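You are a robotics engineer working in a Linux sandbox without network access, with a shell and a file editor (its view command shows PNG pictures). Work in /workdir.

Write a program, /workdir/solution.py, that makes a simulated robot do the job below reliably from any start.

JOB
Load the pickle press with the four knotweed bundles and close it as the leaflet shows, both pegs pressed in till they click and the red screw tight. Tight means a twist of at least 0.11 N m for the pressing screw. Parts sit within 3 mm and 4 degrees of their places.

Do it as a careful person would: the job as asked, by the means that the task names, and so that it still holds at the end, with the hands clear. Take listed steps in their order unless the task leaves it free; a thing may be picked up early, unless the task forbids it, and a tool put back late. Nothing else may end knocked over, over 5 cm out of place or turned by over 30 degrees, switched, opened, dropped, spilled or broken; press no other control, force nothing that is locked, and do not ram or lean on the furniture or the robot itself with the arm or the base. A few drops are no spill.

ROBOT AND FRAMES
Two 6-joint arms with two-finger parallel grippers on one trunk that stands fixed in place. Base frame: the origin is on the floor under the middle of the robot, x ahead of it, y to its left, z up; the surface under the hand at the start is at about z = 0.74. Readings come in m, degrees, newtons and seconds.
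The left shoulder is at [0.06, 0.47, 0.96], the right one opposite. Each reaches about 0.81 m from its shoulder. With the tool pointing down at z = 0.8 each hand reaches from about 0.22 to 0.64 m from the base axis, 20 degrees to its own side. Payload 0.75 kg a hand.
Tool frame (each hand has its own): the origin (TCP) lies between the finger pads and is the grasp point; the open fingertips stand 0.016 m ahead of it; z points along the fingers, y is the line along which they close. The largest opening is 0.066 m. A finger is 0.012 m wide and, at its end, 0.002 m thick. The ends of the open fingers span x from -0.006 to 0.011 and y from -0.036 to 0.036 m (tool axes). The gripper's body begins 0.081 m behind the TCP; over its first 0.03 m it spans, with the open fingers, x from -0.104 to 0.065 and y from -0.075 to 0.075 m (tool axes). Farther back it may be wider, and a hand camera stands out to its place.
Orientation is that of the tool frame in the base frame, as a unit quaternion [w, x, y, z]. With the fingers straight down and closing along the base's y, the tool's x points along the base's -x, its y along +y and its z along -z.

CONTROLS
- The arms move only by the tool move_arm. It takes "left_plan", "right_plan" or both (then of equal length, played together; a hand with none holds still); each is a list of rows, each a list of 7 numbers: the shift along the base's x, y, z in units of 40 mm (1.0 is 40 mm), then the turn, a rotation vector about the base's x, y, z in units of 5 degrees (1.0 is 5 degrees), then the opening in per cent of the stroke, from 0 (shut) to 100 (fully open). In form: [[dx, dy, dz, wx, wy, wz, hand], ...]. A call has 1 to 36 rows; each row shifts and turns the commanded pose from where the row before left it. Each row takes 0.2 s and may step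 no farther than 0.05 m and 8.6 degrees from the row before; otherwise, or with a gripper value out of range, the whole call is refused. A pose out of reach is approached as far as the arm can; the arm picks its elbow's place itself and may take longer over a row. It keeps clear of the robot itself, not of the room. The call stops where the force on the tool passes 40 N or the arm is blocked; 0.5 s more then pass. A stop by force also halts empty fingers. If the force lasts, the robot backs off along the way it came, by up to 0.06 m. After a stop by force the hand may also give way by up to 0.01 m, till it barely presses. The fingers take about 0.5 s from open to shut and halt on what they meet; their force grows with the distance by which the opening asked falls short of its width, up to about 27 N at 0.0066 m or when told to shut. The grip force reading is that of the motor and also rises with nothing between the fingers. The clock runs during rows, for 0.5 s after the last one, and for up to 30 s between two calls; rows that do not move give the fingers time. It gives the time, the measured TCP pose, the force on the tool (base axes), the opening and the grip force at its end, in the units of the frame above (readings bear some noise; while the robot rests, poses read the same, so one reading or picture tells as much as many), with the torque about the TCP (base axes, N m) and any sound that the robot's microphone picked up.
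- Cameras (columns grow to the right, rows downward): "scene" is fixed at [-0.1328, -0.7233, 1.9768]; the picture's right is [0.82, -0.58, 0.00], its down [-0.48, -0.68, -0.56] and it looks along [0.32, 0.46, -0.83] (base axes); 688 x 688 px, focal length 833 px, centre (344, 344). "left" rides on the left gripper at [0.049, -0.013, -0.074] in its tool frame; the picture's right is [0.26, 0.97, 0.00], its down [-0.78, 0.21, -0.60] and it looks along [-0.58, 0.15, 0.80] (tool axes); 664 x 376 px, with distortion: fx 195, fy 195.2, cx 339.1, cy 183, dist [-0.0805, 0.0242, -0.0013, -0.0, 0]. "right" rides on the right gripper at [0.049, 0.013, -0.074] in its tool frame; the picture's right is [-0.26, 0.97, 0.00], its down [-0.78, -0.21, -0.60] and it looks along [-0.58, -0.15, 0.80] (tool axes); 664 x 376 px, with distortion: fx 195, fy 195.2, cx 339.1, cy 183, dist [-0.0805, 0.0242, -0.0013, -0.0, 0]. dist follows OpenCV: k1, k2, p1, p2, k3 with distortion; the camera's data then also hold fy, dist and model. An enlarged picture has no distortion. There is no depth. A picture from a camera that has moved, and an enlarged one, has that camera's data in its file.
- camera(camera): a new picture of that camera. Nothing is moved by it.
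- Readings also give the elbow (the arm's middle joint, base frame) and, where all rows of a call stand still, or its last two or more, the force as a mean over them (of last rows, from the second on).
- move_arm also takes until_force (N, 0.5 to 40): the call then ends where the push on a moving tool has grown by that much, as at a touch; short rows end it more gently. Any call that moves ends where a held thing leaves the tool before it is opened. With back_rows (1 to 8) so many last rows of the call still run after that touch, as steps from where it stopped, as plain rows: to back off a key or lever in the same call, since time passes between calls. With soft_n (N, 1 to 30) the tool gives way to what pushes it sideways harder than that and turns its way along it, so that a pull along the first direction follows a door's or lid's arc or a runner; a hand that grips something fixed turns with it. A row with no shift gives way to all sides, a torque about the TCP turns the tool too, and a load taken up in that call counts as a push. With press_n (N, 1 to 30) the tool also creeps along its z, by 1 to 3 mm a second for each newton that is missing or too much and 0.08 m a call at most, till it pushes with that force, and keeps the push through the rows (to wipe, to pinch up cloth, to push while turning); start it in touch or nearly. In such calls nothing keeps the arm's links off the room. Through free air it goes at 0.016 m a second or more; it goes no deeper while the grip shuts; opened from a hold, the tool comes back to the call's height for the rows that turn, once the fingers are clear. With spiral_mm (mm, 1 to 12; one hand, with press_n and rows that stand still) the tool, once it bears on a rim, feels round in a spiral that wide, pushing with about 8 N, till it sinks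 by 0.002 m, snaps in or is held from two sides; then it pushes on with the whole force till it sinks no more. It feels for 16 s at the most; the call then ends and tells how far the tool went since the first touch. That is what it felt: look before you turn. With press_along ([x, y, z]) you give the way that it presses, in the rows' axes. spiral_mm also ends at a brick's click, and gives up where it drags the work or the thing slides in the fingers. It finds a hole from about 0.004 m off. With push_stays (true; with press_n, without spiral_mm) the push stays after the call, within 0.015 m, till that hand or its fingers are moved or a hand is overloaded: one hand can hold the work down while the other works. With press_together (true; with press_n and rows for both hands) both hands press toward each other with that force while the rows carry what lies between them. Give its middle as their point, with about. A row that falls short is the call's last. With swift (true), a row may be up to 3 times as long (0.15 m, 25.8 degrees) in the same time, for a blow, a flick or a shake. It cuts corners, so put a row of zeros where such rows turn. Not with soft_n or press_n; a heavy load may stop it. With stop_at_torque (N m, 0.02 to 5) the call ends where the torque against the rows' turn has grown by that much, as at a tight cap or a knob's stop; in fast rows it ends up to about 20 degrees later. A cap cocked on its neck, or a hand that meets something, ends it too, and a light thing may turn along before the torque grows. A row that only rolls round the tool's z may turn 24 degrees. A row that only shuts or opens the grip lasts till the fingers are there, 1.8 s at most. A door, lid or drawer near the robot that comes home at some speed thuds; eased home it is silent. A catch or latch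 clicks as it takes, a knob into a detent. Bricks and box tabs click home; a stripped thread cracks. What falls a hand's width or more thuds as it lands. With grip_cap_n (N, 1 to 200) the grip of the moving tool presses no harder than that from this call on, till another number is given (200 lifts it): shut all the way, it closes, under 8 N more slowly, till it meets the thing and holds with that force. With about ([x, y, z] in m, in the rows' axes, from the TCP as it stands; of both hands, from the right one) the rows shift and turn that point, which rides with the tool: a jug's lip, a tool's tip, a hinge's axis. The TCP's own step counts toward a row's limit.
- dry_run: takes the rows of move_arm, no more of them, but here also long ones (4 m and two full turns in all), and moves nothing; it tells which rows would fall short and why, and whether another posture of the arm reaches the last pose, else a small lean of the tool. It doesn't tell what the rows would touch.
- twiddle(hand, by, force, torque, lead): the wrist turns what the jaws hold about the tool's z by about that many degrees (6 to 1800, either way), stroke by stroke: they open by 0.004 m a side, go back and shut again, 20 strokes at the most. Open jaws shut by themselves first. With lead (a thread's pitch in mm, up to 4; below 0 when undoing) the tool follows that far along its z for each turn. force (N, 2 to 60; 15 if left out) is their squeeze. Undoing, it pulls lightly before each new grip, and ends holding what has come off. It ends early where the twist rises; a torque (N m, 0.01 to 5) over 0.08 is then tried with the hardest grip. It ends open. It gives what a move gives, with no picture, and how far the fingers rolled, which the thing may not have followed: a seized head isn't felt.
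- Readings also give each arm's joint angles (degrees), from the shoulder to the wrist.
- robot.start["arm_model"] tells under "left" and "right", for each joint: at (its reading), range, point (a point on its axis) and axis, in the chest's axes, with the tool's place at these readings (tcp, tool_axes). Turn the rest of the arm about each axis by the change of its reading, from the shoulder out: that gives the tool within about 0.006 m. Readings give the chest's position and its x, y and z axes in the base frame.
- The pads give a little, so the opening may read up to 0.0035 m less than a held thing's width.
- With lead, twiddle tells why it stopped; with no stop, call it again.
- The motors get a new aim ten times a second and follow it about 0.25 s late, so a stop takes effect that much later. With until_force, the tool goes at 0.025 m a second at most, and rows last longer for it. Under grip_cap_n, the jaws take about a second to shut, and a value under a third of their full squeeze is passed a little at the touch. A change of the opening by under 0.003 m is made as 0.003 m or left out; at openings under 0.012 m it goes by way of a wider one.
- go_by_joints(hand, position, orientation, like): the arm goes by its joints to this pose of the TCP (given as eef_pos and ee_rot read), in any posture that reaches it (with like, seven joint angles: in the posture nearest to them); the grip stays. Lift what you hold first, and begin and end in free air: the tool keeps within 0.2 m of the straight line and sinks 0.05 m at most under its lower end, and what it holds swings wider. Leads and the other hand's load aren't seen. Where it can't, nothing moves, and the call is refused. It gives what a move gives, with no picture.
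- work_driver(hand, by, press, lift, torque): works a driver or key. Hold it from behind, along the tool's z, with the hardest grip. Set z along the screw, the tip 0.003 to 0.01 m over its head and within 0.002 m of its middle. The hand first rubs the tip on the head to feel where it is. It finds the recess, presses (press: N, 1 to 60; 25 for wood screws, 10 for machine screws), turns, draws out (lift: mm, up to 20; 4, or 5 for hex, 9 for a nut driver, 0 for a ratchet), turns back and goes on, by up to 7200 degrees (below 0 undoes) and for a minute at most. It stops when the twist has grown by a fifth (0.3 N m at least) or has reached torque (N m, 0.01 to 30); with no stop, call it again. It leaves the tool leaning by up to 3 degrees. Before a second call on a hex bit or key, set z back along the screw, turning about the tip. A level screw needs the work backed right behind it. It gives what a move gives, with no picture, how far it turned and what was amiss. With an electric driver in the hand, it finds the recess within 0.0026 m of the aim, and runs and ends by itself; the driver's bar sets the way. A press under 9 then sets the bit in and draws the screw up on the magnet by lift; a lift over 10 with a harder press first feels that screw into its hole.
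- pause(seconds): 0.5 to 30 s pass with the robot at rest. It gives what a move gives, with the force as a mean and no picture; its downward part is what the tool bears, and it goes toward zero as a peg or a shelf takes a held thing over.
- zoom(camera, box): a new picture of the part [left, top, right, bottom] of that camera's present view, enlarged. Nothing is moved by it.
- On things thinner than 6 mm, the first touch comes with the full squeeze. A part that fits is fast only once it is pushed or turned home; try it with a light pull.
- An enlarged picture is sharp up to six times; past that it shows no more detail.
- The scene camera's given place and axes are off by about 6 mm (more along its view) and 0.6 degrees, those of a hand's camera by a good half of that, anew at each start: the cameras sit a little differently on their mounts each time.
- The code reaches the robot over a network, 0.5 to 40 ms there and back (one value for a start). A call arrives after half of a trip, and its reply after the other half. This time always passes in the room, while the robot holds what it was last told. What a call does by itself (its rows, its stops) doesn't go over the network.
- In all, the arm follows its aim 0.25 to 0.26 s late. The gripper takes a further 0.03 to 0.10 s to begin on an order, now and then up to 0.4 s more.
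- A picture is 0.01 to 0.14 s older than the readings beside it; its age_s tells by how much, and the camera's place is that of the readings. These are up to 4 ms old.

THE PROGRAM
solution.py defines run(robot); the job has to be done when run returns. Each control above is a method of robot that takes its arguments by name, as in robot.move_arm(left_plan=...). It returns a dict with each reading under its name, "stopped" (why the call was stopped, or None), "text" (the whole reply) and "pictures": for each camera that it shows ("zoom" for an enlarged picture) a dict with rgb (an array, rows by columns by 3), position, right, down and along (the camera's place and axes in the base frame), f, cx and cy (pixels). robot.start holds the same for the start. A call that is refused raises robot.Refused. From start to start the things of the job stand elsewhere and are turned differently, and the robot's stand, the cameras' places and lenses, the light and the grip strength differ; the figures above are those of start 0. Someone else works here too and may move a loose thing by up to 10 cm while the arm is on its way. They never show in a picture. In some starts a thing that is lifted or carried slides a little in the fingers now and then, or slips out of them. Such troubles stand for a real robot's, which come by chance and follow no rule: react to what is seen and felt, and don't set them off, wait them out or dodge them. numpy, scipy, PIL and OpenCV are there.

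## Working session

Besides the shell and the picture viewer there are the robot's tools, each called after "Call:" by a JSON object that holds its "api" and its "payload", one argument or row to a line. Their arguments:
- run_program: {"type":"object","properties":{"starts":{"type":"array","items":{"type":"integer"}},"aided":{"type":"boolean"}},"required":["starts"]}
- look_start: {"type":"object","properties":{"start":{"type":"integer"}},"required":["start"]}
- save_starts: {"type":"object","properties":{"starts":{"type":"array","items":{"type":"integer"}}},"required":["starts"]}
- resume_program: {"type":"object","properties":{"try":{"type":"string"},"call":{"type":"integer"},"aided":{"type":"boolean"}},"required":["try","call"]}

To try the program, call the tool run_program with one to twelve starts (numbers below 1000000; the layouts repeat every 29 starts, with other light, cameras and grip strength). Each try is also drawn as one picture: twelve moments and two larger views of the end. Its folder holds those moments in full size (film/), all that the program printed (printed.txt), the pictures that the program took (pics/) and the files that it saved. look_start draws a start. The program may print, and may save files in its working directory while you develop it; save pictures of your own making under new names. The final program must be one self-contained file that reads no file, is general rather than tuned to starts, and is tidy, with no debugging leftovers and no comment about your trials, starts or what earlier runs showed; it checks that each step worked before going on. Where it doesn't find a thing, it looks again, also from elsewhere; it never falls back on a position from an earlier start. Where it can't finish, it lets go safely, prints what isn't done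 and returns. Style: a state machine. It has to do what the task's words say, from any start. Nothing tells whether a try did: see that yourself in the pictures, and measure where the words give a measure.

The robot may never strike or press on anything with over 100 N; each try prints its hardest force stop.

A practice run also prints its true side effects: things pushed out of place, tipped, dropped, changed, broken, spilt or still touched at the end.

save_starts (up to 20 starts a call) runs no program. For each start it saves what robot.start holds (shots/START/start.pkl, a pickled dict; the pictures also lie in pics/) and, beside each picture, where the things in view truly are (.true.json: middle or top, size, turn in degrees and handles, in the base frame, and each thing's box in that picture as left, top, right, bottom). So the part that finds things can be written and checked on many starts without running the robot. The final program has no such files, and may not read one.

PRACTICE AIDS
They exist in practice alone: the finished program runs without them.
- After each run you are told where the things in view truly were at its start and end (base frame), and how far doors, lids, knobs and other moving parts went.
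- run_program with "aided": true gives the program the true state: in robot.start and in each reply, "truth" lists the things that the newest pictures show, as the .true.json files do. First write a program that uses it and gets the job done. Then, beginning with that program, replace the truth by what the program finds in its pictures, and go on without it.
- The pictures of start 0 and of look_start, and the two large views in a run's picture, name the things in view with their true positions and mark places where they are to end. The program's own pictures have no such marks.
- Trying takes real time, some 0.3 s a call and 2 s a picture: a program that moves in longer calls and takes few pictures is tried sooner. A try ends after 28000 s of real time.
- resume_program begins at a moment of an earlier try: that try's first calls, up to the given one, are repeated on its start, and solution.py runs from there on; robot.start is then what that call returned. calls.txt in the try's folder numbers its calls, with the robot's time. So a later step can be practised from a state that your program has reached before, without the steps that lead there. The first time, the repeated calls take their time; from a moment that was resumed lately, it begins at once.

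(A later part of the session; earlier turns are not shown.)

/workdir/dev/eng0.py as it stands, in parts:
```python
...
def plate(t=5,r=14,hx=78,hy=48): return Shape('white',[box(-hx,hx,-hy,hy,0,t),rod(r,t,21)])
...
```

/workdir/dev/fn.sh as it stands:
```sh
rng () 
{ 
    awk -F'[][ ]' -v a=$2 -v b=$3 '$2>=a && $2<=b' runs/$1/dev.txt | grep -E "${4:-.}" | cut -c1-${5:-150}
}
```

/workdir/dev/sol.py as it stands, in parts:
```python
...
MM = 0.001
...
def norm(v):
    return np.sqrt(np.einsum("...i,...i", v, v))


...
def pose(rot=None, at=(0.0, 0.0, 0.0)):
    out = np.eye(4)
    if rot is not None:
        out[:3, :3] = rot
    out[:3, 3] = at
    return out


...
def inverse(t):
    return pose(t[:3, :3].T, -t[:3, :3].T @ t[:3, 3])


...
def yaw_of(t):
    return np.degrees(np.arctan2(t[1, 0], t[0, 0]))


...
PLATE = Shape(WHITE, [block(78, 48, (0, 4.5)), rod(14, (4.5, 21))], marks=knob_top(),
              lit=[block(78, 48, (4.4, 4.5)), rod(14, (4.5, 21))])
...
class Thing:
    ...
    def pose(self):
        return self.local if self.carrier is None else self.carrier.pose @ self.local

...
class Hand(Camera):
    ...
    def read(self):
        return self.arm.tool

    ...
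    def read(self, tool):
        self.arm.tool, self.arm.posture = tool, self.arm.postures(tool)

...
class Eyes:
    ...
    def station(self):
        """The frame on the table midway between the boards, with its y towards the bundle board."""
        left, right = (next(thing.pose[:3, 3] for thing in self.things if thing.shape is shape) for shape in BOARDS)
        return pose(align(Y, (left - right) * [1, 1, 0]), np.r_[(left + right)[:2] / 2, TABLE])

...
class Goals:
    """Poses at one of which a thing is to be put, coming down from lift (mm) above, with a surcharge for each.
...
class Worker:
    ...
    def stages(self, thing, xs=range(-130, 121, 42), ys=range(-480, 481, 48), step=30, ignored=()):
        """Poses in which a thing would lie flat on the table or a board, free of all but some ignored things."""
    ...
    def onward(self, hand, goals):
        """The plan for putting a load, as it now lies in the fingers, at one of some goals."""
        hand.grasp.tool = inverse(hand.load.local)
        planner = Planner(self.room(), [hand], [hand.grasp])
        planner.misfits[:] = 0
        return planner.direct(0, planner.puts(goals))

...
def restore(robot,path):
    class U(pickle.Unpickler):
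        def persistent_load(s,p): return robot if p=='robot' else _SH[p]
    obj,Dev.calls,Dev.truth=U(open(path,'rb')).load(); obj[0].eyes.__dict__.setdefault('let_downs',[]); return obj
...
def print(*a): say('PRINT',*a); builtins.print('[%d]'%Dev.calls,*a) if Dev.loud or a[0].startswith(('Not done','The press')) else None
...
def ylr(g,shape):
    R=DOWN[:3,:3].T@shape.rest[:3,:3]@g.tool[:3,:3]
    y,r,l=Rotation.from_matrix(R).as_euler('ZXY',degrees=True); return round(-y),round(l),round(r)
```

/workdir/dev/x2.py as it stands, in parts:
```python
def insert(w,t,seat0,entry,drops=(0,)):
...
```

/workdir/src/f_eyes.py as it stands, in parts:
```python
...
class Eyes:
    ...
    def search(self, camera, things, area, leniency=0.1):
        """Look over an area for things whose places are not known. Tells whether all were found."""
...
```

```bash
cd /workdir; . dev/fn.sh; for s in 161 163 164 165; do n=$(grep -m1 'STATE PLATE' runs/087_start$s/dev.txt | awk -F'[][ ]' '{print $2}'); m=$(grep -m1 'STATE LID' runs/087_start$s/dev.txt | awk -F'[][ ]' '{print $2}'); echo == $s; rng 087_start$s $((m-32)) $m 'SIGHT|line|lowered|PRINT|settle|refit|REVIEW|UNSEEN' 150 | tail -19; done
```

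```text
== 161
[593 763]   refit plate match 0.86 surp 0.7 [-0.2 -0.1 -0.   0.2  0.2  0.2] err [ 2.7 -8.6  0.4] yaw -0.1
[594 763] SIGHT plate [-0.2 -0.6 76. ] yaw 0.2 tilt 0.3 TRUE [ 0.3 -1.  75.5] yaw 1 tilt 1
[595 767] line right [407.5  89.2 830.1] lag [ 0.8 -0.4  0.5] F [0.7, 0.6, 0.6] w 26.9
[596 769] line right [407.3  88.9 823.7] lag [ 1.  -0.1  0.9] F [-1.0, -1.6, 1.1] w 26.9
[597 770] line right [407.6  89.2 816.1] lag [ 0.7 -0.4  0.5] F [1.5, 0.4, -0.2] w 26.9
[597 770] lowered 13.5
[599 772] line right [407.4  89.4 808.9] lag [ 0.9 -0.6 -0.4] F [-0.5, -0.5, 1.7] w 26.9
[599 772] lowered 6.4
[603 772]   refit tub match 0.83 surp 1.2 [-0.1 -0.1  0.3 -0.4 -0.2 -0.1] err [ 2.9 -9.4 -0.6] yaw 0.5
[603 772] SIGHT plate [-1.  -0.2 44.3] yaw 0.2 tilt 0.5 TRUE [-0.7 -1.2 44.5] yaw 1 tilt 1
[606 781] settle right lag [0.7 1.2 0.8] trim [-0.1  0.1 -0.3  0.2  0.1 -0.2]
[610 781] SIGHT plate [-0.2 -1.6 37.3] yaw 0.0 tilt 0.3 TRUE [-0.4 -2.2 37.5] yaw 0 tilt 0
[613 790] settle right lag [ 0.  -0.1 -0.8] trim [ 0.   0.4  0.1  0.  -0.1  0.3]
[617 790]   refit tub match 0.78 surp 0.6 [-0.2 -0.2  0.1 -0.1 -0.1 -0. ] err [ 3.  -9.4 -0.8] yaw 0.6
[617 790] SIGHT plate [-0.2 -0.5 38.5] yaw -0.3 tilt 0.5 TRUE [ 0.   0.  38.5] yaw 0 tilt 1
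[619 797] line right [400.4  62.6 835.9] lag [0.4 0.2 2.9] F [6.1, 7.3, -2.6] w 45.9
[624 798] REVIEW True plate [-0.3 -0.3 35.3] yaw -0.0 tilt 0.3 TRUE [ 0.3 -1.  35.5] yaw 0 tilt 0
== 163
[625 844] SIGHT plate [-2.2  3.4 78.2] yaw 0.3 tilt 0.7 TRUE [-1.1  4.  78.5] yaw 0 tilt 1
[629 854] settle right lag [-0.8 -0.4 -1.5] trim [ 0.1  0.3 -0.2  0.  -0.1 -0.1]
[632 854]   refit plate match 0.88 surp 0.5 [-0.1 -0.1  0.   0.   0.1  0.2] err [-8.   4.6 -0.2] yaw 0.2
[633 854] SIGHT plate [ 0.7  0.1 78.4] yaw -0.1 tilt 0.2 TRUE [ 1.   0.  78.5] yaw -1 tilt 1
[634 858] line right [328.1  63.6 828.6] lag [-0.7  0.5 -0.6] F [-0.3, -0.5, 2.0] w 26.7
[635 859] line right [327.8  64.3 822.5] lag [-0.4 -0.2 -0.5] F [-0.7, 0.3, 1.6] w 26.7
[636 861] line right [327.9  64.9 815.2] lag [-0.5 -0.8 -1.2] F [-0.3, -0.4, 1.2] w 26.7
[636 861] lowered 15.2
[638 863] line right [327.3  64.5 807. ] lag [ 0.2 -0.3 -0.9] F [1.5, 0.9, 1.4] w 26.7
[638 863] lowered 6.9
[642 863] SIGHT plate [ 0.7 -0.3 44.9] yaw 0.1 tilt 0.5 TRUE [ 1.   0.  45.5] yaw -1 tilt 0
[645 870] settle right lag [0.  0.4 0.4] trim [ 0.   0.2  0.1  0.3 -0.2 -0.2]
[648 870]   refit plate match 0.87 surp 1.7 [-0.6  1.4  0.9 -0.5  0.2 -0.3] err [-10.    5.8   0.7] yaw -0.3
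[649 870] SIGHT plate [ 0.3 -0.4 37.1] yaw -0.5 tilt 0.5 TRUE [ 1.  -1.  37.5] yaw -1 tilt 0
[651 876] line right [325.4  43.2 835. ] lag [1.1 0.7 4.1] F [3.3, 5.5, -2.8] w 45.9
[654 878]   refit plate match 0.83 surp 0.9 [ 0.6 -0.1 -1.5 -0.2 -0.3 -0.2] err [-7.4  5.3 -2.2] yaw 0.1
[656 878] REVIEW True plate [ 0.5 -0.6 35.2] yaw -0.7 tilt 0.3 TRUE [ 0.  -1.  35.5] yaw -1 tilt 0
== 164
[629 880]   refit plate match 0.88 surp 0.4 [ 0.3 -0.6 -0.4 -0.1 -0.   0. ] err [0.5 2.6 3.2] yaw 0.8
[630 880] SIGHT plate [-6.1 -1.4 80. ] yaw -2.1 tilt 0.6 TRUE [-6.  -1.1 80.5] yaw -2 tilt 0
[633 888] settle right lag [-0.5 -0.6 -2.4] trim [ 0.1  0.3  0.1  0.1 -0.1 -0. ]
[637 888] SIGHT plate [ 0.6 -0.3 79.4] yaw -0.1 tilt 0.2 TRUE [ 1.   0.  79.5] yaw 0 tilt 1
[638 891] line right [392.1  33.  835.1] lag [0.5 0.5 0.3] F [-0.9, -1.7, 1.6] w 26.6
[639 892] line right [392.3  32.8 828.9] lag [0.3 0.7 0.5] F [-0.2, -0.9, 0.3] w 26.6
[640 894] line right [391.8  32.3 819.6] lag [0.8 1.2 1.8] F [-1.0, -0.8, 0.3] w 26.6
[640 894] lowered 12.2
[642 896] line right [391.6  31.8 811.4] lag [0.8 1.6 1.9] F [-1.7, -3.2, 0.4] w 26.6
[642 896] lowered 4.1
[646 896] SIGHT plate [-1.5  1.4 42.7] yaw -0.4 tilt 0.5 TRUE [-1.   1.  42.5] yaw 0 tilt 1
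[648 901] settle right lag [ 0.6 -0.3 -0. ] trim [ 0.   0.4  0.1  0.1 -0.5 -0.1]
[652 901] SIGHT plate [ 0.5  0.5 38.3] yaw -0.0 tilt 0.4 TRUE [ 1.   0.  38.5] yaw 0 tilt 1
[654 905] line right [379.   27.1 846.6] lag [ 1.3 -0.9  3. ] F [4.5, 8.2, -2.8] w 45.5
[659 907] REVIEW True plate [ 0.3  0.3 35.5] yaw -0.1 tilt 0.3 TRUE [ 1.   1.  35.5] yaw 0 tilt 0
== 165
[421 569] settle right lag [ 1.2  0.3 -0.4] trim [-0.1  0.  -0.2  0.3 -0.1 -0.2]
[425 569] SIGHT plate [ 0.2 -1.1 84.3] yaw 0.0 tilt 0.8 TRUE [ 0.   0.  84.5] yaw -1 tilt 1
[428 577] settle right lag [-0.5  0.3 -0.5] trim [-0.   0.2 -0.1  0.1  0.   0. ]
[431 577]   refit plate match 0.91 surp 0.6 [ 0.3 -0.7 -0.3 -0.   0.   0. ] err [1.4 3.3 0.3] yaw 1.4
[432 577] SIGHT plate [ 0.3 -0.6 77.5] yaw -0.1 tilt 0.1 TRUE [ 1.  -0.  77.5] yaw -1 tilt 1
[433 580] line right [361.6  64.3 828.7] lag [-0.6 -0.1 -0.1] F [-0.5, 0.6, 1.7] w 27.0
[434 581] line right [361.3  63.9 823. ] lag [-0.3  0.3 -0.4] F [0.9, 1.0, 1.4] w 27.0
[435 583] line right [361.5  64.3 814.7] lag [-0.5 -0.1 -0.1] F [-0.1, 0.8, 2.0] w 27.0
[435 583] lowered 14.1
[437 585] line right [361.9  64.3 806.1] lag [-0.8  0.2  0.6] F [0.2, 0.7, 1.5] w 27.0
[437 585] lowered 5.4
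[441 585] SIGHT plate [ 0.7 -0.1 43.1] yaw -0.1 tilt 0.5 TRUE [ 1.  -0.  43.5] yaw -1 tilt 1
[442 588] settle right lag [ 0.1 -0.3 -0.5] trim [-0.   0.2 -0.1  0.1  0.   0. ]
[446 588] SIGHT plate [-0.2  0.3 38.4] yaw -0.1 tilt 0.1 TRUE [ 0.   1.  39.5] yaw 0 tilt 0
[448 592] line right [361.6  44.2 835.9] lag [ 0.2 -0.3  5.2] F [4.4, 7.0, -3.0] w 46.1
[453 594] REVIEW True plate [-0.4  0.5 35.2] yaw -0.0 tilt 0.2 TRUE [ 0.   0.  35.5] yaw 0 tilt 0
```

```bash
cd /workdir; cat dev/u13.py | head -20; grep -h "PRINT" runs/08[1-7]_start*/dev.txt | sed 's/^\[[0-9 ]*\] PRINT //' | grep -i "plate\|grid" | sort | uniq -c | sort -rn | head -30; sed -n 150,348p src/g_planner.py
```

```text
import sys; sys.path.insert(0,'/workdir/dev')
from sol import *
P=builtins.print
job=restore(None,'runs/081_start126/ck_BUNDLES_700.pkl')[0]
for b in job.bundles: P(b.carrier is job.tub, job.over_tub(b), rel(job.tub,b))
P(rel(job.tub,job.grid))
b=[b for b in job.bundles if job.over_tub(b) and b.carrier is None][0]
seat=BUNDLE_SEATS[2]; goals=seat.goals(job.tub,30)
def show(th,grasps):
    room=job.room(th); pl=Planner(room,job.hands,grasps)
    st=pl.strains(th.pose); puts=pl.puts(goals)[0]
    for g,gr in enumerate(grasps):
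        y,l,r=ylr(gr,BUNDLE)
        if l!=0: continue
        tool=th.pose@gr.tool
        gaps=room.clearance(np.array([backed(tool,mm) for mm in (0,10,25)]),gr.opening)
        P(y,l,r,'y %.0f open %.1f'%(gr.tool[1,3]*1000,gr.opening*1000),'strain',st[:,g],'gaps',gaps*1000,'pick %.1f'%pl.pick_cost(th.pose,g),'put',puts[:,g])
show(b,BAY_GRASPS)
P('tipped off-centre')
G=wedging_grasps()
     22 Trying to lay the four bundles on the grid: the bundle does not sit in its place
      7 Trying to put the plate on the bundles: the plate caught on the tub
      6 Trying to put the plate on the bundles: there is no place to put the plate down
      6 Trying to lay the four bundles on the grid: no hand can straighten the bundle
      3 Trying to lay the four bundles on the grid: the fingers met something on the way to the bundle
      3 Trying to lay the four bundles on the grid: the bundle is not where it was
      2 Trying to put the plate on the bundles: the tub is not to be seen
      2 Trying to put the plate on the bundles: the plate slipped out of the fingers
      2 Trying to put the plate on the bundles: the plate is not where it was
      2 Trying to put the grid into the tub: the grid slipped out of the fingers
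      2 Trying to lay the four bundles on the grid: the bundle does not come to its place
      1 Trying to put the plate on the bundles: the right arm was held back: something is in its way
      1 Trying to put the plate on the bundles: the plate does not come to its place
      1 Trying to put the plate on the bundles: the plate could not be lined up
      1 Trying to put the plate on the bundles: the left arm was held back: something is in its way
      1 Trying to put the grid into the tub: the tub is not where it was
      1 Trying to put the grid into the tub: the grid is not where it was
      1 Trying to put the grid into the tub: the grid caught on the tub
      1 Not done: put the plate on the bundles; put the lid on; press both pegs in till they click; put the screw into the lid; tighten the screw
                nearest[close] = np.minimum(nearest[close], found)
        return nearest.min(-1)

    def leeway(self, points):
        """The least distance of each set of points from anything but the boards' decks, as seen from above."""
        corner, cell = np.array([-0.2, -1.0]), 2 * MM
        plan = np.ones((1000, 700), np.uint8)
        for shape, at in self.obstacles:
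            for piece in shape.blocks[shape in BOARDS:]:
                cv2.fillConvexPoly(plan, cv2.convexHull(np.int32((apply(at, piece)[:, :2] - corner) / cell)), 0)
        x, y = np.moveaxis(np.int32((points[..., :2] - corner) / cell), -1, 0)
        return cell * cv2.distanceTransform(plan, cv2.DIST_L2, 5)[y, x].min(-1)

    def clearance(self, tools, opening, load=np.zeros((0, 3))):
        """The least gap at each of some tool poses; load holds the points of a held thing in the tool frame."""
        points = np.vstack([finger_points(opening), load])
        gaps = np.minimum(self.distance(apply(tools, points)), self.distance(apply(tools, HAND_POINTS)) - BODY_MARGIN)
        for shape, at in self.obstacles:
            close = (gaps < 15 * MM) & (norm(tools[:, :3, 3] - at[:3, 3]) < shape.radius + 0.08)
            if shape in (TUB, GRID) and close.any():
                brims = (apply(at, shape.brims) - tools[close, None, :3, 3]) @ tools[close, :3, :3]
                found = finger_distance(brims, opening)
                if shape is TUB:
                    bulk = hand_shape(opening).boxes[:len(HAND_BODY) + 2]
                    found = np.minimum(found, box_distance(np.eye(4), bulk, brims) - 0.7 * BODY_MARGIN)
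                gaps[close] = np.minimum(gaps[close], found.min(1))
        return gaps


def strain(hand, tools, lift=30, stretch=0):
    """How awkward some tool poses and the ways to them are for an arm; infinite where it cannot do them.

    stretch is how many degrees nearer than usual the joints may come to their stops.
    """
    postures = hand.arm.postures(hand.as_read(np.stack([tools, backed(tools, 45), raised(tools, lift)])))
    slack = hand.arm.slack(postures).min(0)
    swing = np.nan_to_num(np.ptp(postures, axis=0).max(-1), nan=99)
    bend = np.nan_to_num(postures[..., 2].min(0))
    cost = (3 * np.exp(-np.maximum(slack, -stretch) / 8) + 8 * np.exp(-bend / 18)
            + (angle_between(tools[..., :3, 2], -UP) / 45) ** 2)
    return np.where((slack > -stretch) & (swing < 45), cost, np.inf)


def crowding(gaps, overlap=OVERLAP):
    return np.where(gaps > -overlap, 2 * np.exp(-np.maximum(gaps, -2 * MM) / (2.5 * MM)), np.inf)


def pick_cost(room, tool, grasp):
    """How crowded the open fingers would be; infinite if they would close on something else too."""
    gaps = room.clearance(np.array([backed(tool, mm) for mm in (0, 10, 25)]), grasp.opening)
    closing = range(int(grasp.width / MM) + 3, int((grasp.opening - 2 * max(gaps[0], 0)) / MM) - 1, 3)
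    if gaps.min() + grasp.wedge > -OVERLAP and any(
            room.clearance(tool[None], mm * MM)[0] + grasp.wedge < -OVERLAP for mm in closing):
        return np.inf
    return crowding(gaps.min(), OVERLAP + grasp.wedge)


def place_cost(room, tool, grasp):
    held = room.clearance(np.array([raised(tool, mm) for mm in (0, 15, 35)]), grasp.width)
    freed = room.clearance(np.array([backed(tool, mm) for mm in (0, 12, 30)]), grasp.freed)
    return 2.5 * crowding(min(held.min(), freed.min()))


class Goals:
    """Poses at one of which a thing is to be put, coming down from lift (mm) above, with a surcharge for each.

    tipping is the surcharge for fingers that close along the vertical instead of the level.
    pushed says that the arm will be aimed past the goal, which the robot does not allow close to its own body.
    """

    def __init__(self, poses, lift=32, surcharges=0, tipping=0, pushed=False):
        self.poses, self.lift, self.surcharges, self.tipping, self.pushed = poses, lift, surcharges, tipping, pushed


class Plan:
    """One hand takes a thing with a grasp and puts it at one of some goals, given by its index."""

    def __init__(self, hand, grasp, choice, cost):
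        self.hand, self.grasp, self.choice, self.cost = hand, grasp, choice, cost


def cheapest(bounds, extra, limit=400):
    """The index with the least sum of a cheap bound and a dear extra cost, and that sum."""
    best, least = None, np.inf
    for flat in np.argsort(bounds, axis=None)[:limit]:
        index = np.unravel_index(flat, bounds.shape)
        if not bounds[index] < least - 0.1:
            break
        cost = bounds[index] + extra(*index)
        if cost < least:
            best, least = index, cost
    return best, least


class Planner:
    """Weighs the ways to move a shape about a room. Tables of costs have a row per hand and a column per grasp."""

    def __init__(self, room, hands, grasps, stretch=0):
        self.room, self.hands, self.grasps, self.stretch = room, hands, grasps, stretch
        self.tools = np.array([grasp.tool for grasp in grasps])
        self.misfits = np.array([grasp.cost for grasp in grasps])

    def strains(self, poses, lift=30):
        return np.array([strain(hand, poses[..., None, :, :] @ self.tools, lift, self.stretch) for hand in self.hands])

    def pick_cost(self, at, g):
        return pick_cost(self.room, at @ self.tools[g], self.grasps[g])

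    def place_cost(self, at, g):
        return place_cost(self.room, at @ self.tools[g], self.grasps[g])

    def takes(self, thing):
        """The costs of taking a thing from where it lies; grasps like those that missed it cost more."""
        costs = self.strains(thing.pose)
        for g in np.flatnonzero(np.isfinite(costs).any(0)):
            costs[:, g] += self.pick_cost(thing.pose, g)
        for hand, missed in thing.misses:
            apart = np.array([gap(missed, thing.pose @ tool) for tool in self.tools]) / [20 * MM, 25]
            costs[self.hands.index(hand)] += 3 * np.exp(-norm(apart) ** 2) + 0.5 * (apart[:, 0] < 2)
        return costs

    def handiest(self, thing):
        """The plan that just gets at a thing most easily."""
        costs = self.takes(thing) + [grasp.askew / 12 + min(grasp.cost, 3) / 2 for grasp in self.grasps]
        h, g = np.unravel_index(costs.argmin(), costs.shape)
        return Plan(self.hands[h], self.grasps[g], None, costs[h, g])

    def puts(self, goals):
        """The least costs of putting it at one of the goals, and which goal that is."""
        tipped = abs(goals.poses[:, 2, :3] @ self.tools[:, :3, 1].T)
        bounds = (self.strains(goals.poses, goals.lift) + self.misfits + np.reshape(goals.surcharges, (-1, 1))
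                  + goals.tipping * np.maximum(tipped - 0.15, 0))
        if goals.pushed:
            points = apply(goals.poses[:, None] @ self.tools, HAND_POINTS)
            bounds += 5 * np.clip(1 - Room([(ROBOT_BODY, np.eye(4))]).distance(points) / (32 * MM), 0, 1)
        costs = np.full((len(self.hands), len(self.grasps)), np.inf)
        choices = np.zeros(costs.shape, int)
        crowded = lru_cache(maxsize=None)(lambda goal, g: self.place_cost(goals.poses[goal], g))
        for h, g in np.ndindex(costs.shape):
            index, costs[h, g] = cheapest(bounds[h, :, g], lambda goal: crowded(goal, g))
            choices[h, g] = index[0] if index else 0
        return costs, choices

    def direct(self, takes, puts):
        costs = takes + puts[0]
        h, g = np.unravel_index(costs.argmin(), costs.shape)
        return Plan(self.hands[h], self.grasps[g], puts[1][h, g], costs[h, g])

    def relay(self, takes, puts, stages, stranded):
        """The plan to set the shape down at a stage from which it goes on best, or else at the least stranded cost."""
        strains, legs = self.strains(stages), {}
        bounds = (strains + takes[:, None]).min((0, 2)) + np.minimum((strains + puts[0][:, None]).min((0, 2)), stranded)

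        def excess(s):
            legs[s], first = cheapest(strains[:, s] + takes, lambda _, g: self.place_cost(stages[s], g), 12)
            second = cheapest(strains[:, s] + puts[0], lambda _, g: self.pick_cost(stages[s], g), 12)[1]
            return first + min(second, stranded[s]) - bounds[s]

        index, cost = cheapest(bounds, excess, 60)
        if index is None:
            return Plan(None, None, None, np.inf)
        h, g = legs[index[0]]
        return Plan(self.hands[h], self.grasps[g], index[0], cost)


def free_way(room, hand, target):
    """Postures that lead a hand to a target pose clear of everything, as low as that allows."""
    arm, load = hand.arm, hand.load_points()
    start, goal = arm.goal, arm.postures(hand.as_read(target))
    if arm.slack(goal) < -5:
        raise Setback(f"the {arm.side} arm cannot reach there")
    ends = arm.poses(np.array([start, goal]))
    opening = max(arm.width, arm.opening)
    gaps = room.clearance(np.array([hand.true(end) for end in ends]), opening, load)
    inward = unit((arm.shoulder - ends[:, :3, 3]) * [1, 1, 0])
    detours = product((0, 0.06, -0.06), (0, 0.025, 0.05, 0.09, 0.15), (0, 0.06, 0.14, -0.05))
    narrow = []
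    for side, lift, pull in [(0, None, 0), *detours]:
        corners = [start, goal]
        if side and narrow:
            break
        if lift is not None:
            rise = ends[:, 2, 3].max() + lift - ends[:, 2, 3]
            corners[1:1] = arm.postures(moved(ends, rise[:, None] * UP + pull * inward + side * np.cross(UP, inward)))
            if arm.slack(np.array(corners[1:3])).min() < -5:
                continue
        path = np.vstack([np.linspace(a, b, int((abs(b - a) * [3, 3, 2, 1, 1, 0.7]).max() / 7) + 2)
                          for a, b in zip(corners, corners[1:])])
        tools = arm.poses(path)
        needed = (gaps - 2 * MM + 0.25 * norm(tools[:, None, :3, 3] - ends[:, :3, 3])).min(1)
        needed = np.minimum(needed, 30 * MM if hand.load else 20 * MM)
        found = room.clearance(np.array([hand.true(tool) for tool in tools]), opening, load)
        if (found >= needed).all():
            return corners[1:]
        if (found >= np.minimum(needed, np.clip(gaps.min() - 2 * MM, 4 * MM, 10 * MM))).all():
            narrow.append((np.maximum(needed - found, 0).sum(), corners[1:]))
    if not narrow:
        raise Setback(f"the {arm.side} hand has no free way")
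    return min(narrow, key=lambda way: way[0])[1]
```

```bash
cd /workdir; cat > dev/u14.py <<'E'
import sys; sys.path.insert(0,'/workdir/dev')
from sol import *
P=builtins.print
job=restore(None,'runs/087_start169/ck_PLATE_519.pkl')[0]
hand=job.plate.carrier; P(hand.name, ylr(hand.grasp,PLATE), hand.pose[:3,3])
for t in job.things: P(t.name, (inverse(job.station())@t.pose)[:3,3].round(3)*1000, t.pose[:2,3].round(3), round(yaw_of(inverse(job.station())@t.pose)))
import sol
for er in (18,10,5,2):
    sol.ELBOW_ROOM=er*MM
    for kw in ({},dict(xs=range(-130,121,21),ys=range(-480,481,24),step=15)):
        t0=time.time()
        st=job.stages(job.plate,**kw)
        plan=job.onward(hand,Goals(st,surcharges=8*norm(st[:,:2,3]-job.station()[:2,3])))
        P(er,len(st),plan.cost,st[plan.choice][:2,3],time.time()-t0)
sol.ELBOW_ROOM=18*MM
P(np.unique(job.stages(job.plate)[:,:2,3].round(2),axis=0))
E
cat dev/sol.py | head; python3 dev/u14.py
```

```text
"""Loads the pickle press with the four knotweed bundles and closes it.

The order is that of the leaflet: grid, bundles, plate, lid, both pegs, screw. PressJob, at the end, is the state
machine. It rests on a few layers:

  Shape, View, Fit, Sweep   outlines of the things, laid on the edges in a picture
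  Arm                       moves for soft, sticky joints
  Hand, Map, Eyes           the things' poses and the cameras' errors, kept in step with one another
  Grasp, Room, Planner      which hand takes a thing how, and whether by way of the table
  Worker                    finding, taking, carrying and setting down
right (121, -28, 0) [ 0.34 -0.1   0.87]
leaflet [187.   3.   0.] [0.64 0.03] -91
press board [   0. -292.   -0.] [ 0.45 -0.26] -90
bundle board [ -0. 292.  -0.] [0.46 0.33] 91
tub [-104.   31.    0.] [0.35 0.07] 89
lid [   0. -307.    8.] [ 0.45 -0.27] 0
grid [-105.   30.    4.] [0.35 0.07] 90
plate [-112. -131.  105.] [ 0.34 -0.09] -89
screw [  86. -466.   14.] [ 0.53 -0.43] -162
bundle [-104.  -30.   20.] [0.35 0.01] 89
bundle [-102.   90.   23.] [0.35 0.13] -89
bundle [-103.   52.   22.] [0.35 0.09] -91
bundle [-104.    5.   21.] [0.35 0.04] 90
peg [ 185. -397.   10.] [ 0.63 -0.37] 29
peg [  29. -469.   10.] [ 0.47 -0.43] -64
18 52 inf [0.41 0.32] 0.05586957931518555
18 402 3.0729266969112614 [0.49 0.01] 0.34682631492614746
10 64 2.9126168906201206 [ 0.45 -0.16] 0.052089691162109375
10 452 2.835883931687779 [ 0.43 -0.16] 0.35111069679260254
5 80 2.9126168906201206 [ 0.45 -0.16] 0.05208897590637207
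5 508 2.835883931687779 [ 0.43 -0.16] 0.35495781898498535
2 80 2.9126168906201206 [ 0.45 -0.16] 0.052739858627319336
2 520 2.835883931687779 [ 0.43 -0.16] 0.358379602432251
[[ 0.41  0.32]
 [ 0.42  0.52]
 [ 0.45  0.27]
 [ 0.46  0.32]
 [ 0.46  0.37]
 [ 0.46  0.51]
 [ 0.49  0.03]
 [ 0.49  0.08]
 [ 0.5   0.32]
 [ 0.5   0.51]
 [ 0.53 -0.01]
 [ 0.53  0.03]
 [ 0.53  0.08]
 [ 0.54  0.13]
 [ 0.54  0.51]]
```

```bash
cd /workdir; cat > dev/u15.py <<'E'
import re,glob,numpy as np
rows=[]
for f in sorted(glob.glob('runs/08[0-7]_start*/dev.txt')+glob.glob('runs/07[6-9]_start*/dev.txt')):
    L=open(f).read().split('\n')
    fin=[l for l in L if 'FINAL' in l]
    if not fin or not any('The press is loaded' in l for l in L): continue
    rev=[l for l in L if 'REVIEW True bundle' in l][-4:]
    R=np.array([[float(x) for x in re.search(r'bundle \[([^\]]*)\]',l).group(1).split()] for l in rev])
    B=np.array([[float(x) for x in m[:2]] for m in re.findall(r'B\(([-\d.]+) ([-\d.]+) ',fin[-1])])
    if len(B)==0: continue
    seats=np.array([60,23,-23,-60]); out=[]
    best=None
    for s in (1,-1):
        o=[]
        for b in B*s:
            r=R[np.abs(R[:,0]-b[0]).argmin()]; seat=seats[np.abs(seats-b[0]).argmin()]
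            o.append((np.hypot(r[0]-seat,r[1]),np.hypot(b[0]-seat,b[1]),b[0]-r[0],b[1]-r[1]))
        o=np.array(o)
        if best is None or (o[:,2:]**2).sum()<(best[:,2:]**2).sum(): best=o
    tr=sum('PRINT Trying' in l and ('plate' in l.split(':')[0] or 'lid on' in l) for l in L)
    print(f.split('/')[1],'rev max %.1f'%best[:,0].max(),'end max %.1f'%best[:,1].max(),'shift max %.1f'%np.hypot(best[:,2],best[:,3]).max(),'mean shift',best[:,2:].mean(0).round(1),'troubles',tr)
    rows.append(best)
A=np.vstack(rows); print(len(A),'rms shift',A[:,2:].std(0))
E
python3 dev/u15.py; grep -h "SIGHT plate" runs/08[1-7]_start*/dev.txt | sed 's/.*TRUE \[//; s/\].*//' | awk '$3<58{print ($1<0?-$1:$1), ($2<0?-$2:$2)}' | sort -rn | head -3;  grep -h "SIGHT plate" runs/08[1-7]_start*/dev.txt | sed 's/.*TRUE \[//; s/\].*//' | awk '$3<58{print ($2<0?-$2:$2)}' | sort -rn | head -3
```

```text
076_start127 rev max 2.2 end max 2.6 shift max 0.7 mean shift [0.4 0.2] troubles 0
079_start126 rev max 1.1 end max 6.1 shift max 6.7 mean shift [ 1.1 -5.4] troubles 2
079_start128 rev max 1.1 end max 2.8 shift max 1.7 mean shift [-1.2  0.4] troubles 0
079_start133 rev max 1.5 end max 1.5 shift max 1.2 mean shift [0.6 0.4] troubles 0
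079_start134 rev max 1.1 end max 1.6 shift max 1.3 mean shift [-0.3  0.4] troubles 1
079_start135 rev max 1.4 end max 1.3 shift max 0.7 mean shift [ 0.2 -0.2] troubles 0
079_start136 rev max 1.7 end max 2.2 shift max 1.1 mean shift [-0.5  0.6] troubles 0
079_start137 rev max 2.3 end max 2.9 shift max 0.8 mean shift [0.1 0. ] troubles 1
079_start138 rev max 0.7 end max 1.7 shift max 1.2 mean shift [ 0.1 -0.5] troubles 0
079_start139 rev max 2.3 end max 2.8 shift max 0.8 mean shift [-0.4  0.1] troubles 0
079_start140 rev max 1.7 end max 2.1 shift max 2.2 mean shift [0.3 0.9] troubles 0
081_start126 rev max 35.8 end max 5.0 shift max 30.8 mean shift [-7.3  0.1] troubles 0
081_start137 rev max 1.7 end max 2.2 shift max 0.8 mean shift [0.4 0.3] troubles 1
081_start141 rev max 1.7 end max 1.4 shift max 1.0 mean shift [-0.   0.4] troubles 1
081_start142 rev max 1.2 end max 2.2 shift max 1.4 mean shift [-0.1  0.5] troubles 1
081_start143 rev max 1.5 end max 2.1 shift max 1.0 mean shift [0.5 0.4] troubles 0
081_start144 rev max 1.6 end max 2.2 shift max 1.0 mean shift [-0.2 -0.6] troubles 0
081_start145 rev max 1.4 end max 1.2 shift max 1.1 mean shift [ 0.2 -0.8] troubles 2
081_start146 rev max 1.2 end max 2.3 shift max 1.8 mean shift [ 0.  -0.1] troubles 0
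081_start147 rev max 1.4 end max 2.4 shift max 2.0 mean shift [-0.5  1.3] troubles 2
081_start148 rev max 1.4 end max 1.1 shift max 1.6 mean shift [0.2 1.1] troubles 1
087_start161 rev max 1.5 end max 1.5 shift max 1.6 mean shift [-0.7 -0.1] troubles 0
087_start162 rev max 1.6 end max 3.0 shift max 1.9 mean shift [ 0.2 -1.2] troubles 1
087_start163 rev max 1.2 end max 1.5 shift max 1.1 mean shift [0.5 0.3] troubles 1
087_start164 rev max 1.2 end max 2.2 shift max 1.1 mean shift [ 0.8 -0. ] troubles 1
087_start165 rev max 1.1 end max 1.7 shift max 1.2 mean shift [-0.3  0.6] troubles 0
087_start166 rev max 1.2 end max 1.0 shift max 1.2 mean shift [0.4 0.4] troubles 1
087_start167 rev max 0.8 end max 2.2 shift max 2.1 mean shift [ 1.2 -0.3] troubles 0
087_start168 rev max 1.8 end max 1.5 shift max 1.1 mean shift [ 0.4 -0.2] troubles 1
087_start170 rev max 1.5 end max 2.2 shift max 0.9 mean shift [-0.3  0.1] troubles 2
087_start171 rev max 0.9 end max 2.2 shift max 2.3 mean shift [ 0.9 -1. ] troubles 1
087_start185 rev max 1.9 end max 3.4 shift max 1.6 mean shift [-0.8 -0.3] troubles 4
128 rms shift [2.83214666 1.20219424]
2.5 1.4
2.5 1.3
2.4 1.4
2.5
2.2
2.1
```

```bash
cd /workdir; grep -E "STATE (PLATE|LID|TUB|PEGS)|PRINT|ALL |FINAL" runs/079_start126/dev.txt | tail -22 | cut -c1-220; grep -n "def enter" -A14 src/e_map.py; grep -n "def absorb" -A22 src/e_map.py
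```

```text
[672 873] ALL G(-1.0 0.1 4 y1 t0) B(-23.1 0.0 22 y1 t0) B(60.2 -0.2 22 y1 t0) B(22.1 0.1 22 y1 t0) B(-60.4 -1.7 22 y0 t0)
[672 873] STATE TUB t 1392 cpu 356
[695 916] PRINT Trying to stand the tub within easy reach: the tub met something on the way down
[695 916] STATE TUB t 1412 cpu 361
[703 930] PRINT Trying to stand the tub within easy reach: the tub met something on the way down
[703 930] STATE TUB t 1423 cpu 364
[711 946] PRINT Trying to stand the tub within easy reach: the tub met something on the way down
[711 946] STATE TUB t 1434 cpu 367
[713 949] PRINT Trying to stand the tub within easy reach: the tub slipped out of the fingers
[735 962] STATE TUB t 1501 cpu 413
[735 962] STATE PLATE t 1502 cpu 414
[750 1028] PRINT Trying to put the plate on the bundles: the plate slipped out of the fingers
[762 1034] STATE PLATE t 1524 cpu 421
[783 1074] PRINT Trying to put the plate on the bundles: the plate slipped out of the fingers
[796 1084] STATE PLATE t 1554 cpu 428
[864 1175] ALL G(-2.0 0.3 4 y1 t0) B(-26.3 -6.0 22 y0 t0) B(62.0 -4.8 22 y3 t0) B(25.5 -5.1 22 y1 t0) B(-60.6 -5.6 22 y2 t0) P(-0.2 -1.0 36 y0 t0)
[864 1175] STATE LID t 1606 cpu 442
[902 1253] STATE PEGS t 1647 cpu 449
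[1007 1402] STATE PEGS t 1722 cpu 461
[1086 1520] STATE PEGS t 1779 cpu 470
[1221 1758] PRINT The press is loaded and closed, both pegs have clicked and the screw is tight.
[1221 1758] FINAL G(-1.0 0.1 4 y1 t0) B(-25.0 -5.6 22 y0 t0) B(62.9 -4.8 22 y3 t0) B(25.5 -5.6 22 y1 t0) B(-60.4 -5.7 22 y2 t0) P(-0.1 -1.0 36 y0 t0) L(0.0 0.0 60 y0 t0) p(96.0 0.6 79 y-72 t1) p(-96.0 -0.6 79 y-77 t1) S(
192:    def enter(self, thing, at, covariance, beside=None, carrier=None):
193-        """Put a thing on the map, loose or with a carrier; beside names what its pose was reckoned from."""
194-        slot = self.slots[thing]
195-        rows = self._axes(carrier).T @ (self._riding(beside, at[:3, 3]) - self._riding(carrier, at[:3, 3]))
196-        shared = rows @ self.covariance
197-        own = shared @ rows.T
198-        self.covariance[slot], self.covariance[:, slot] = shared, shared.T
199-        self.covariance[slot, slot] = own
200-        thing.carrier, thing.local = carrier, at if carrier is None else inverse(carrier.pose) @ at
201-        self.loosen(thing, covariance)
202-
203-    @staticmethod
204-    def forget(thing):
205-        thing.last_seen, thing.carrier, thing.local = thing.pose, None, None
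206-
226:    def absorb(self, fit, prior, rows):
227-        gain = self.covariance @ rows.T @ np.linalg.inv(prior)
228-        self._correct(gain @ fit.twist, gain @ (prior - fit.covariance) @ gain.T)
229-
230-    def touch(self, thing, height):
231-        """Take in that a thing was felt to be at a height."""
232-        shared = self.covariance @ self._riding(thing, thing.pose[:3, 3])[2]
233-        gain = shared / (self._riding(thing, thing.pose[:3, 3])[2] @ shared + MM ** 2)
234-        self._correct(gain * (height - thing.pose[2, 3]), np.outer(gain, shared))
235-
236-    def _correct(self, change, learnt):
237-        variances, axes = np.linalg.eigh(self.covariance - learnt)
238-        self.covariance = axes * np.maximum(variances, 0) @ axes.T
239-        for item, slot in self.slots.items():
240-            if item.local is not None:
241-                item.local = nudged(item.local, change[slot])
```

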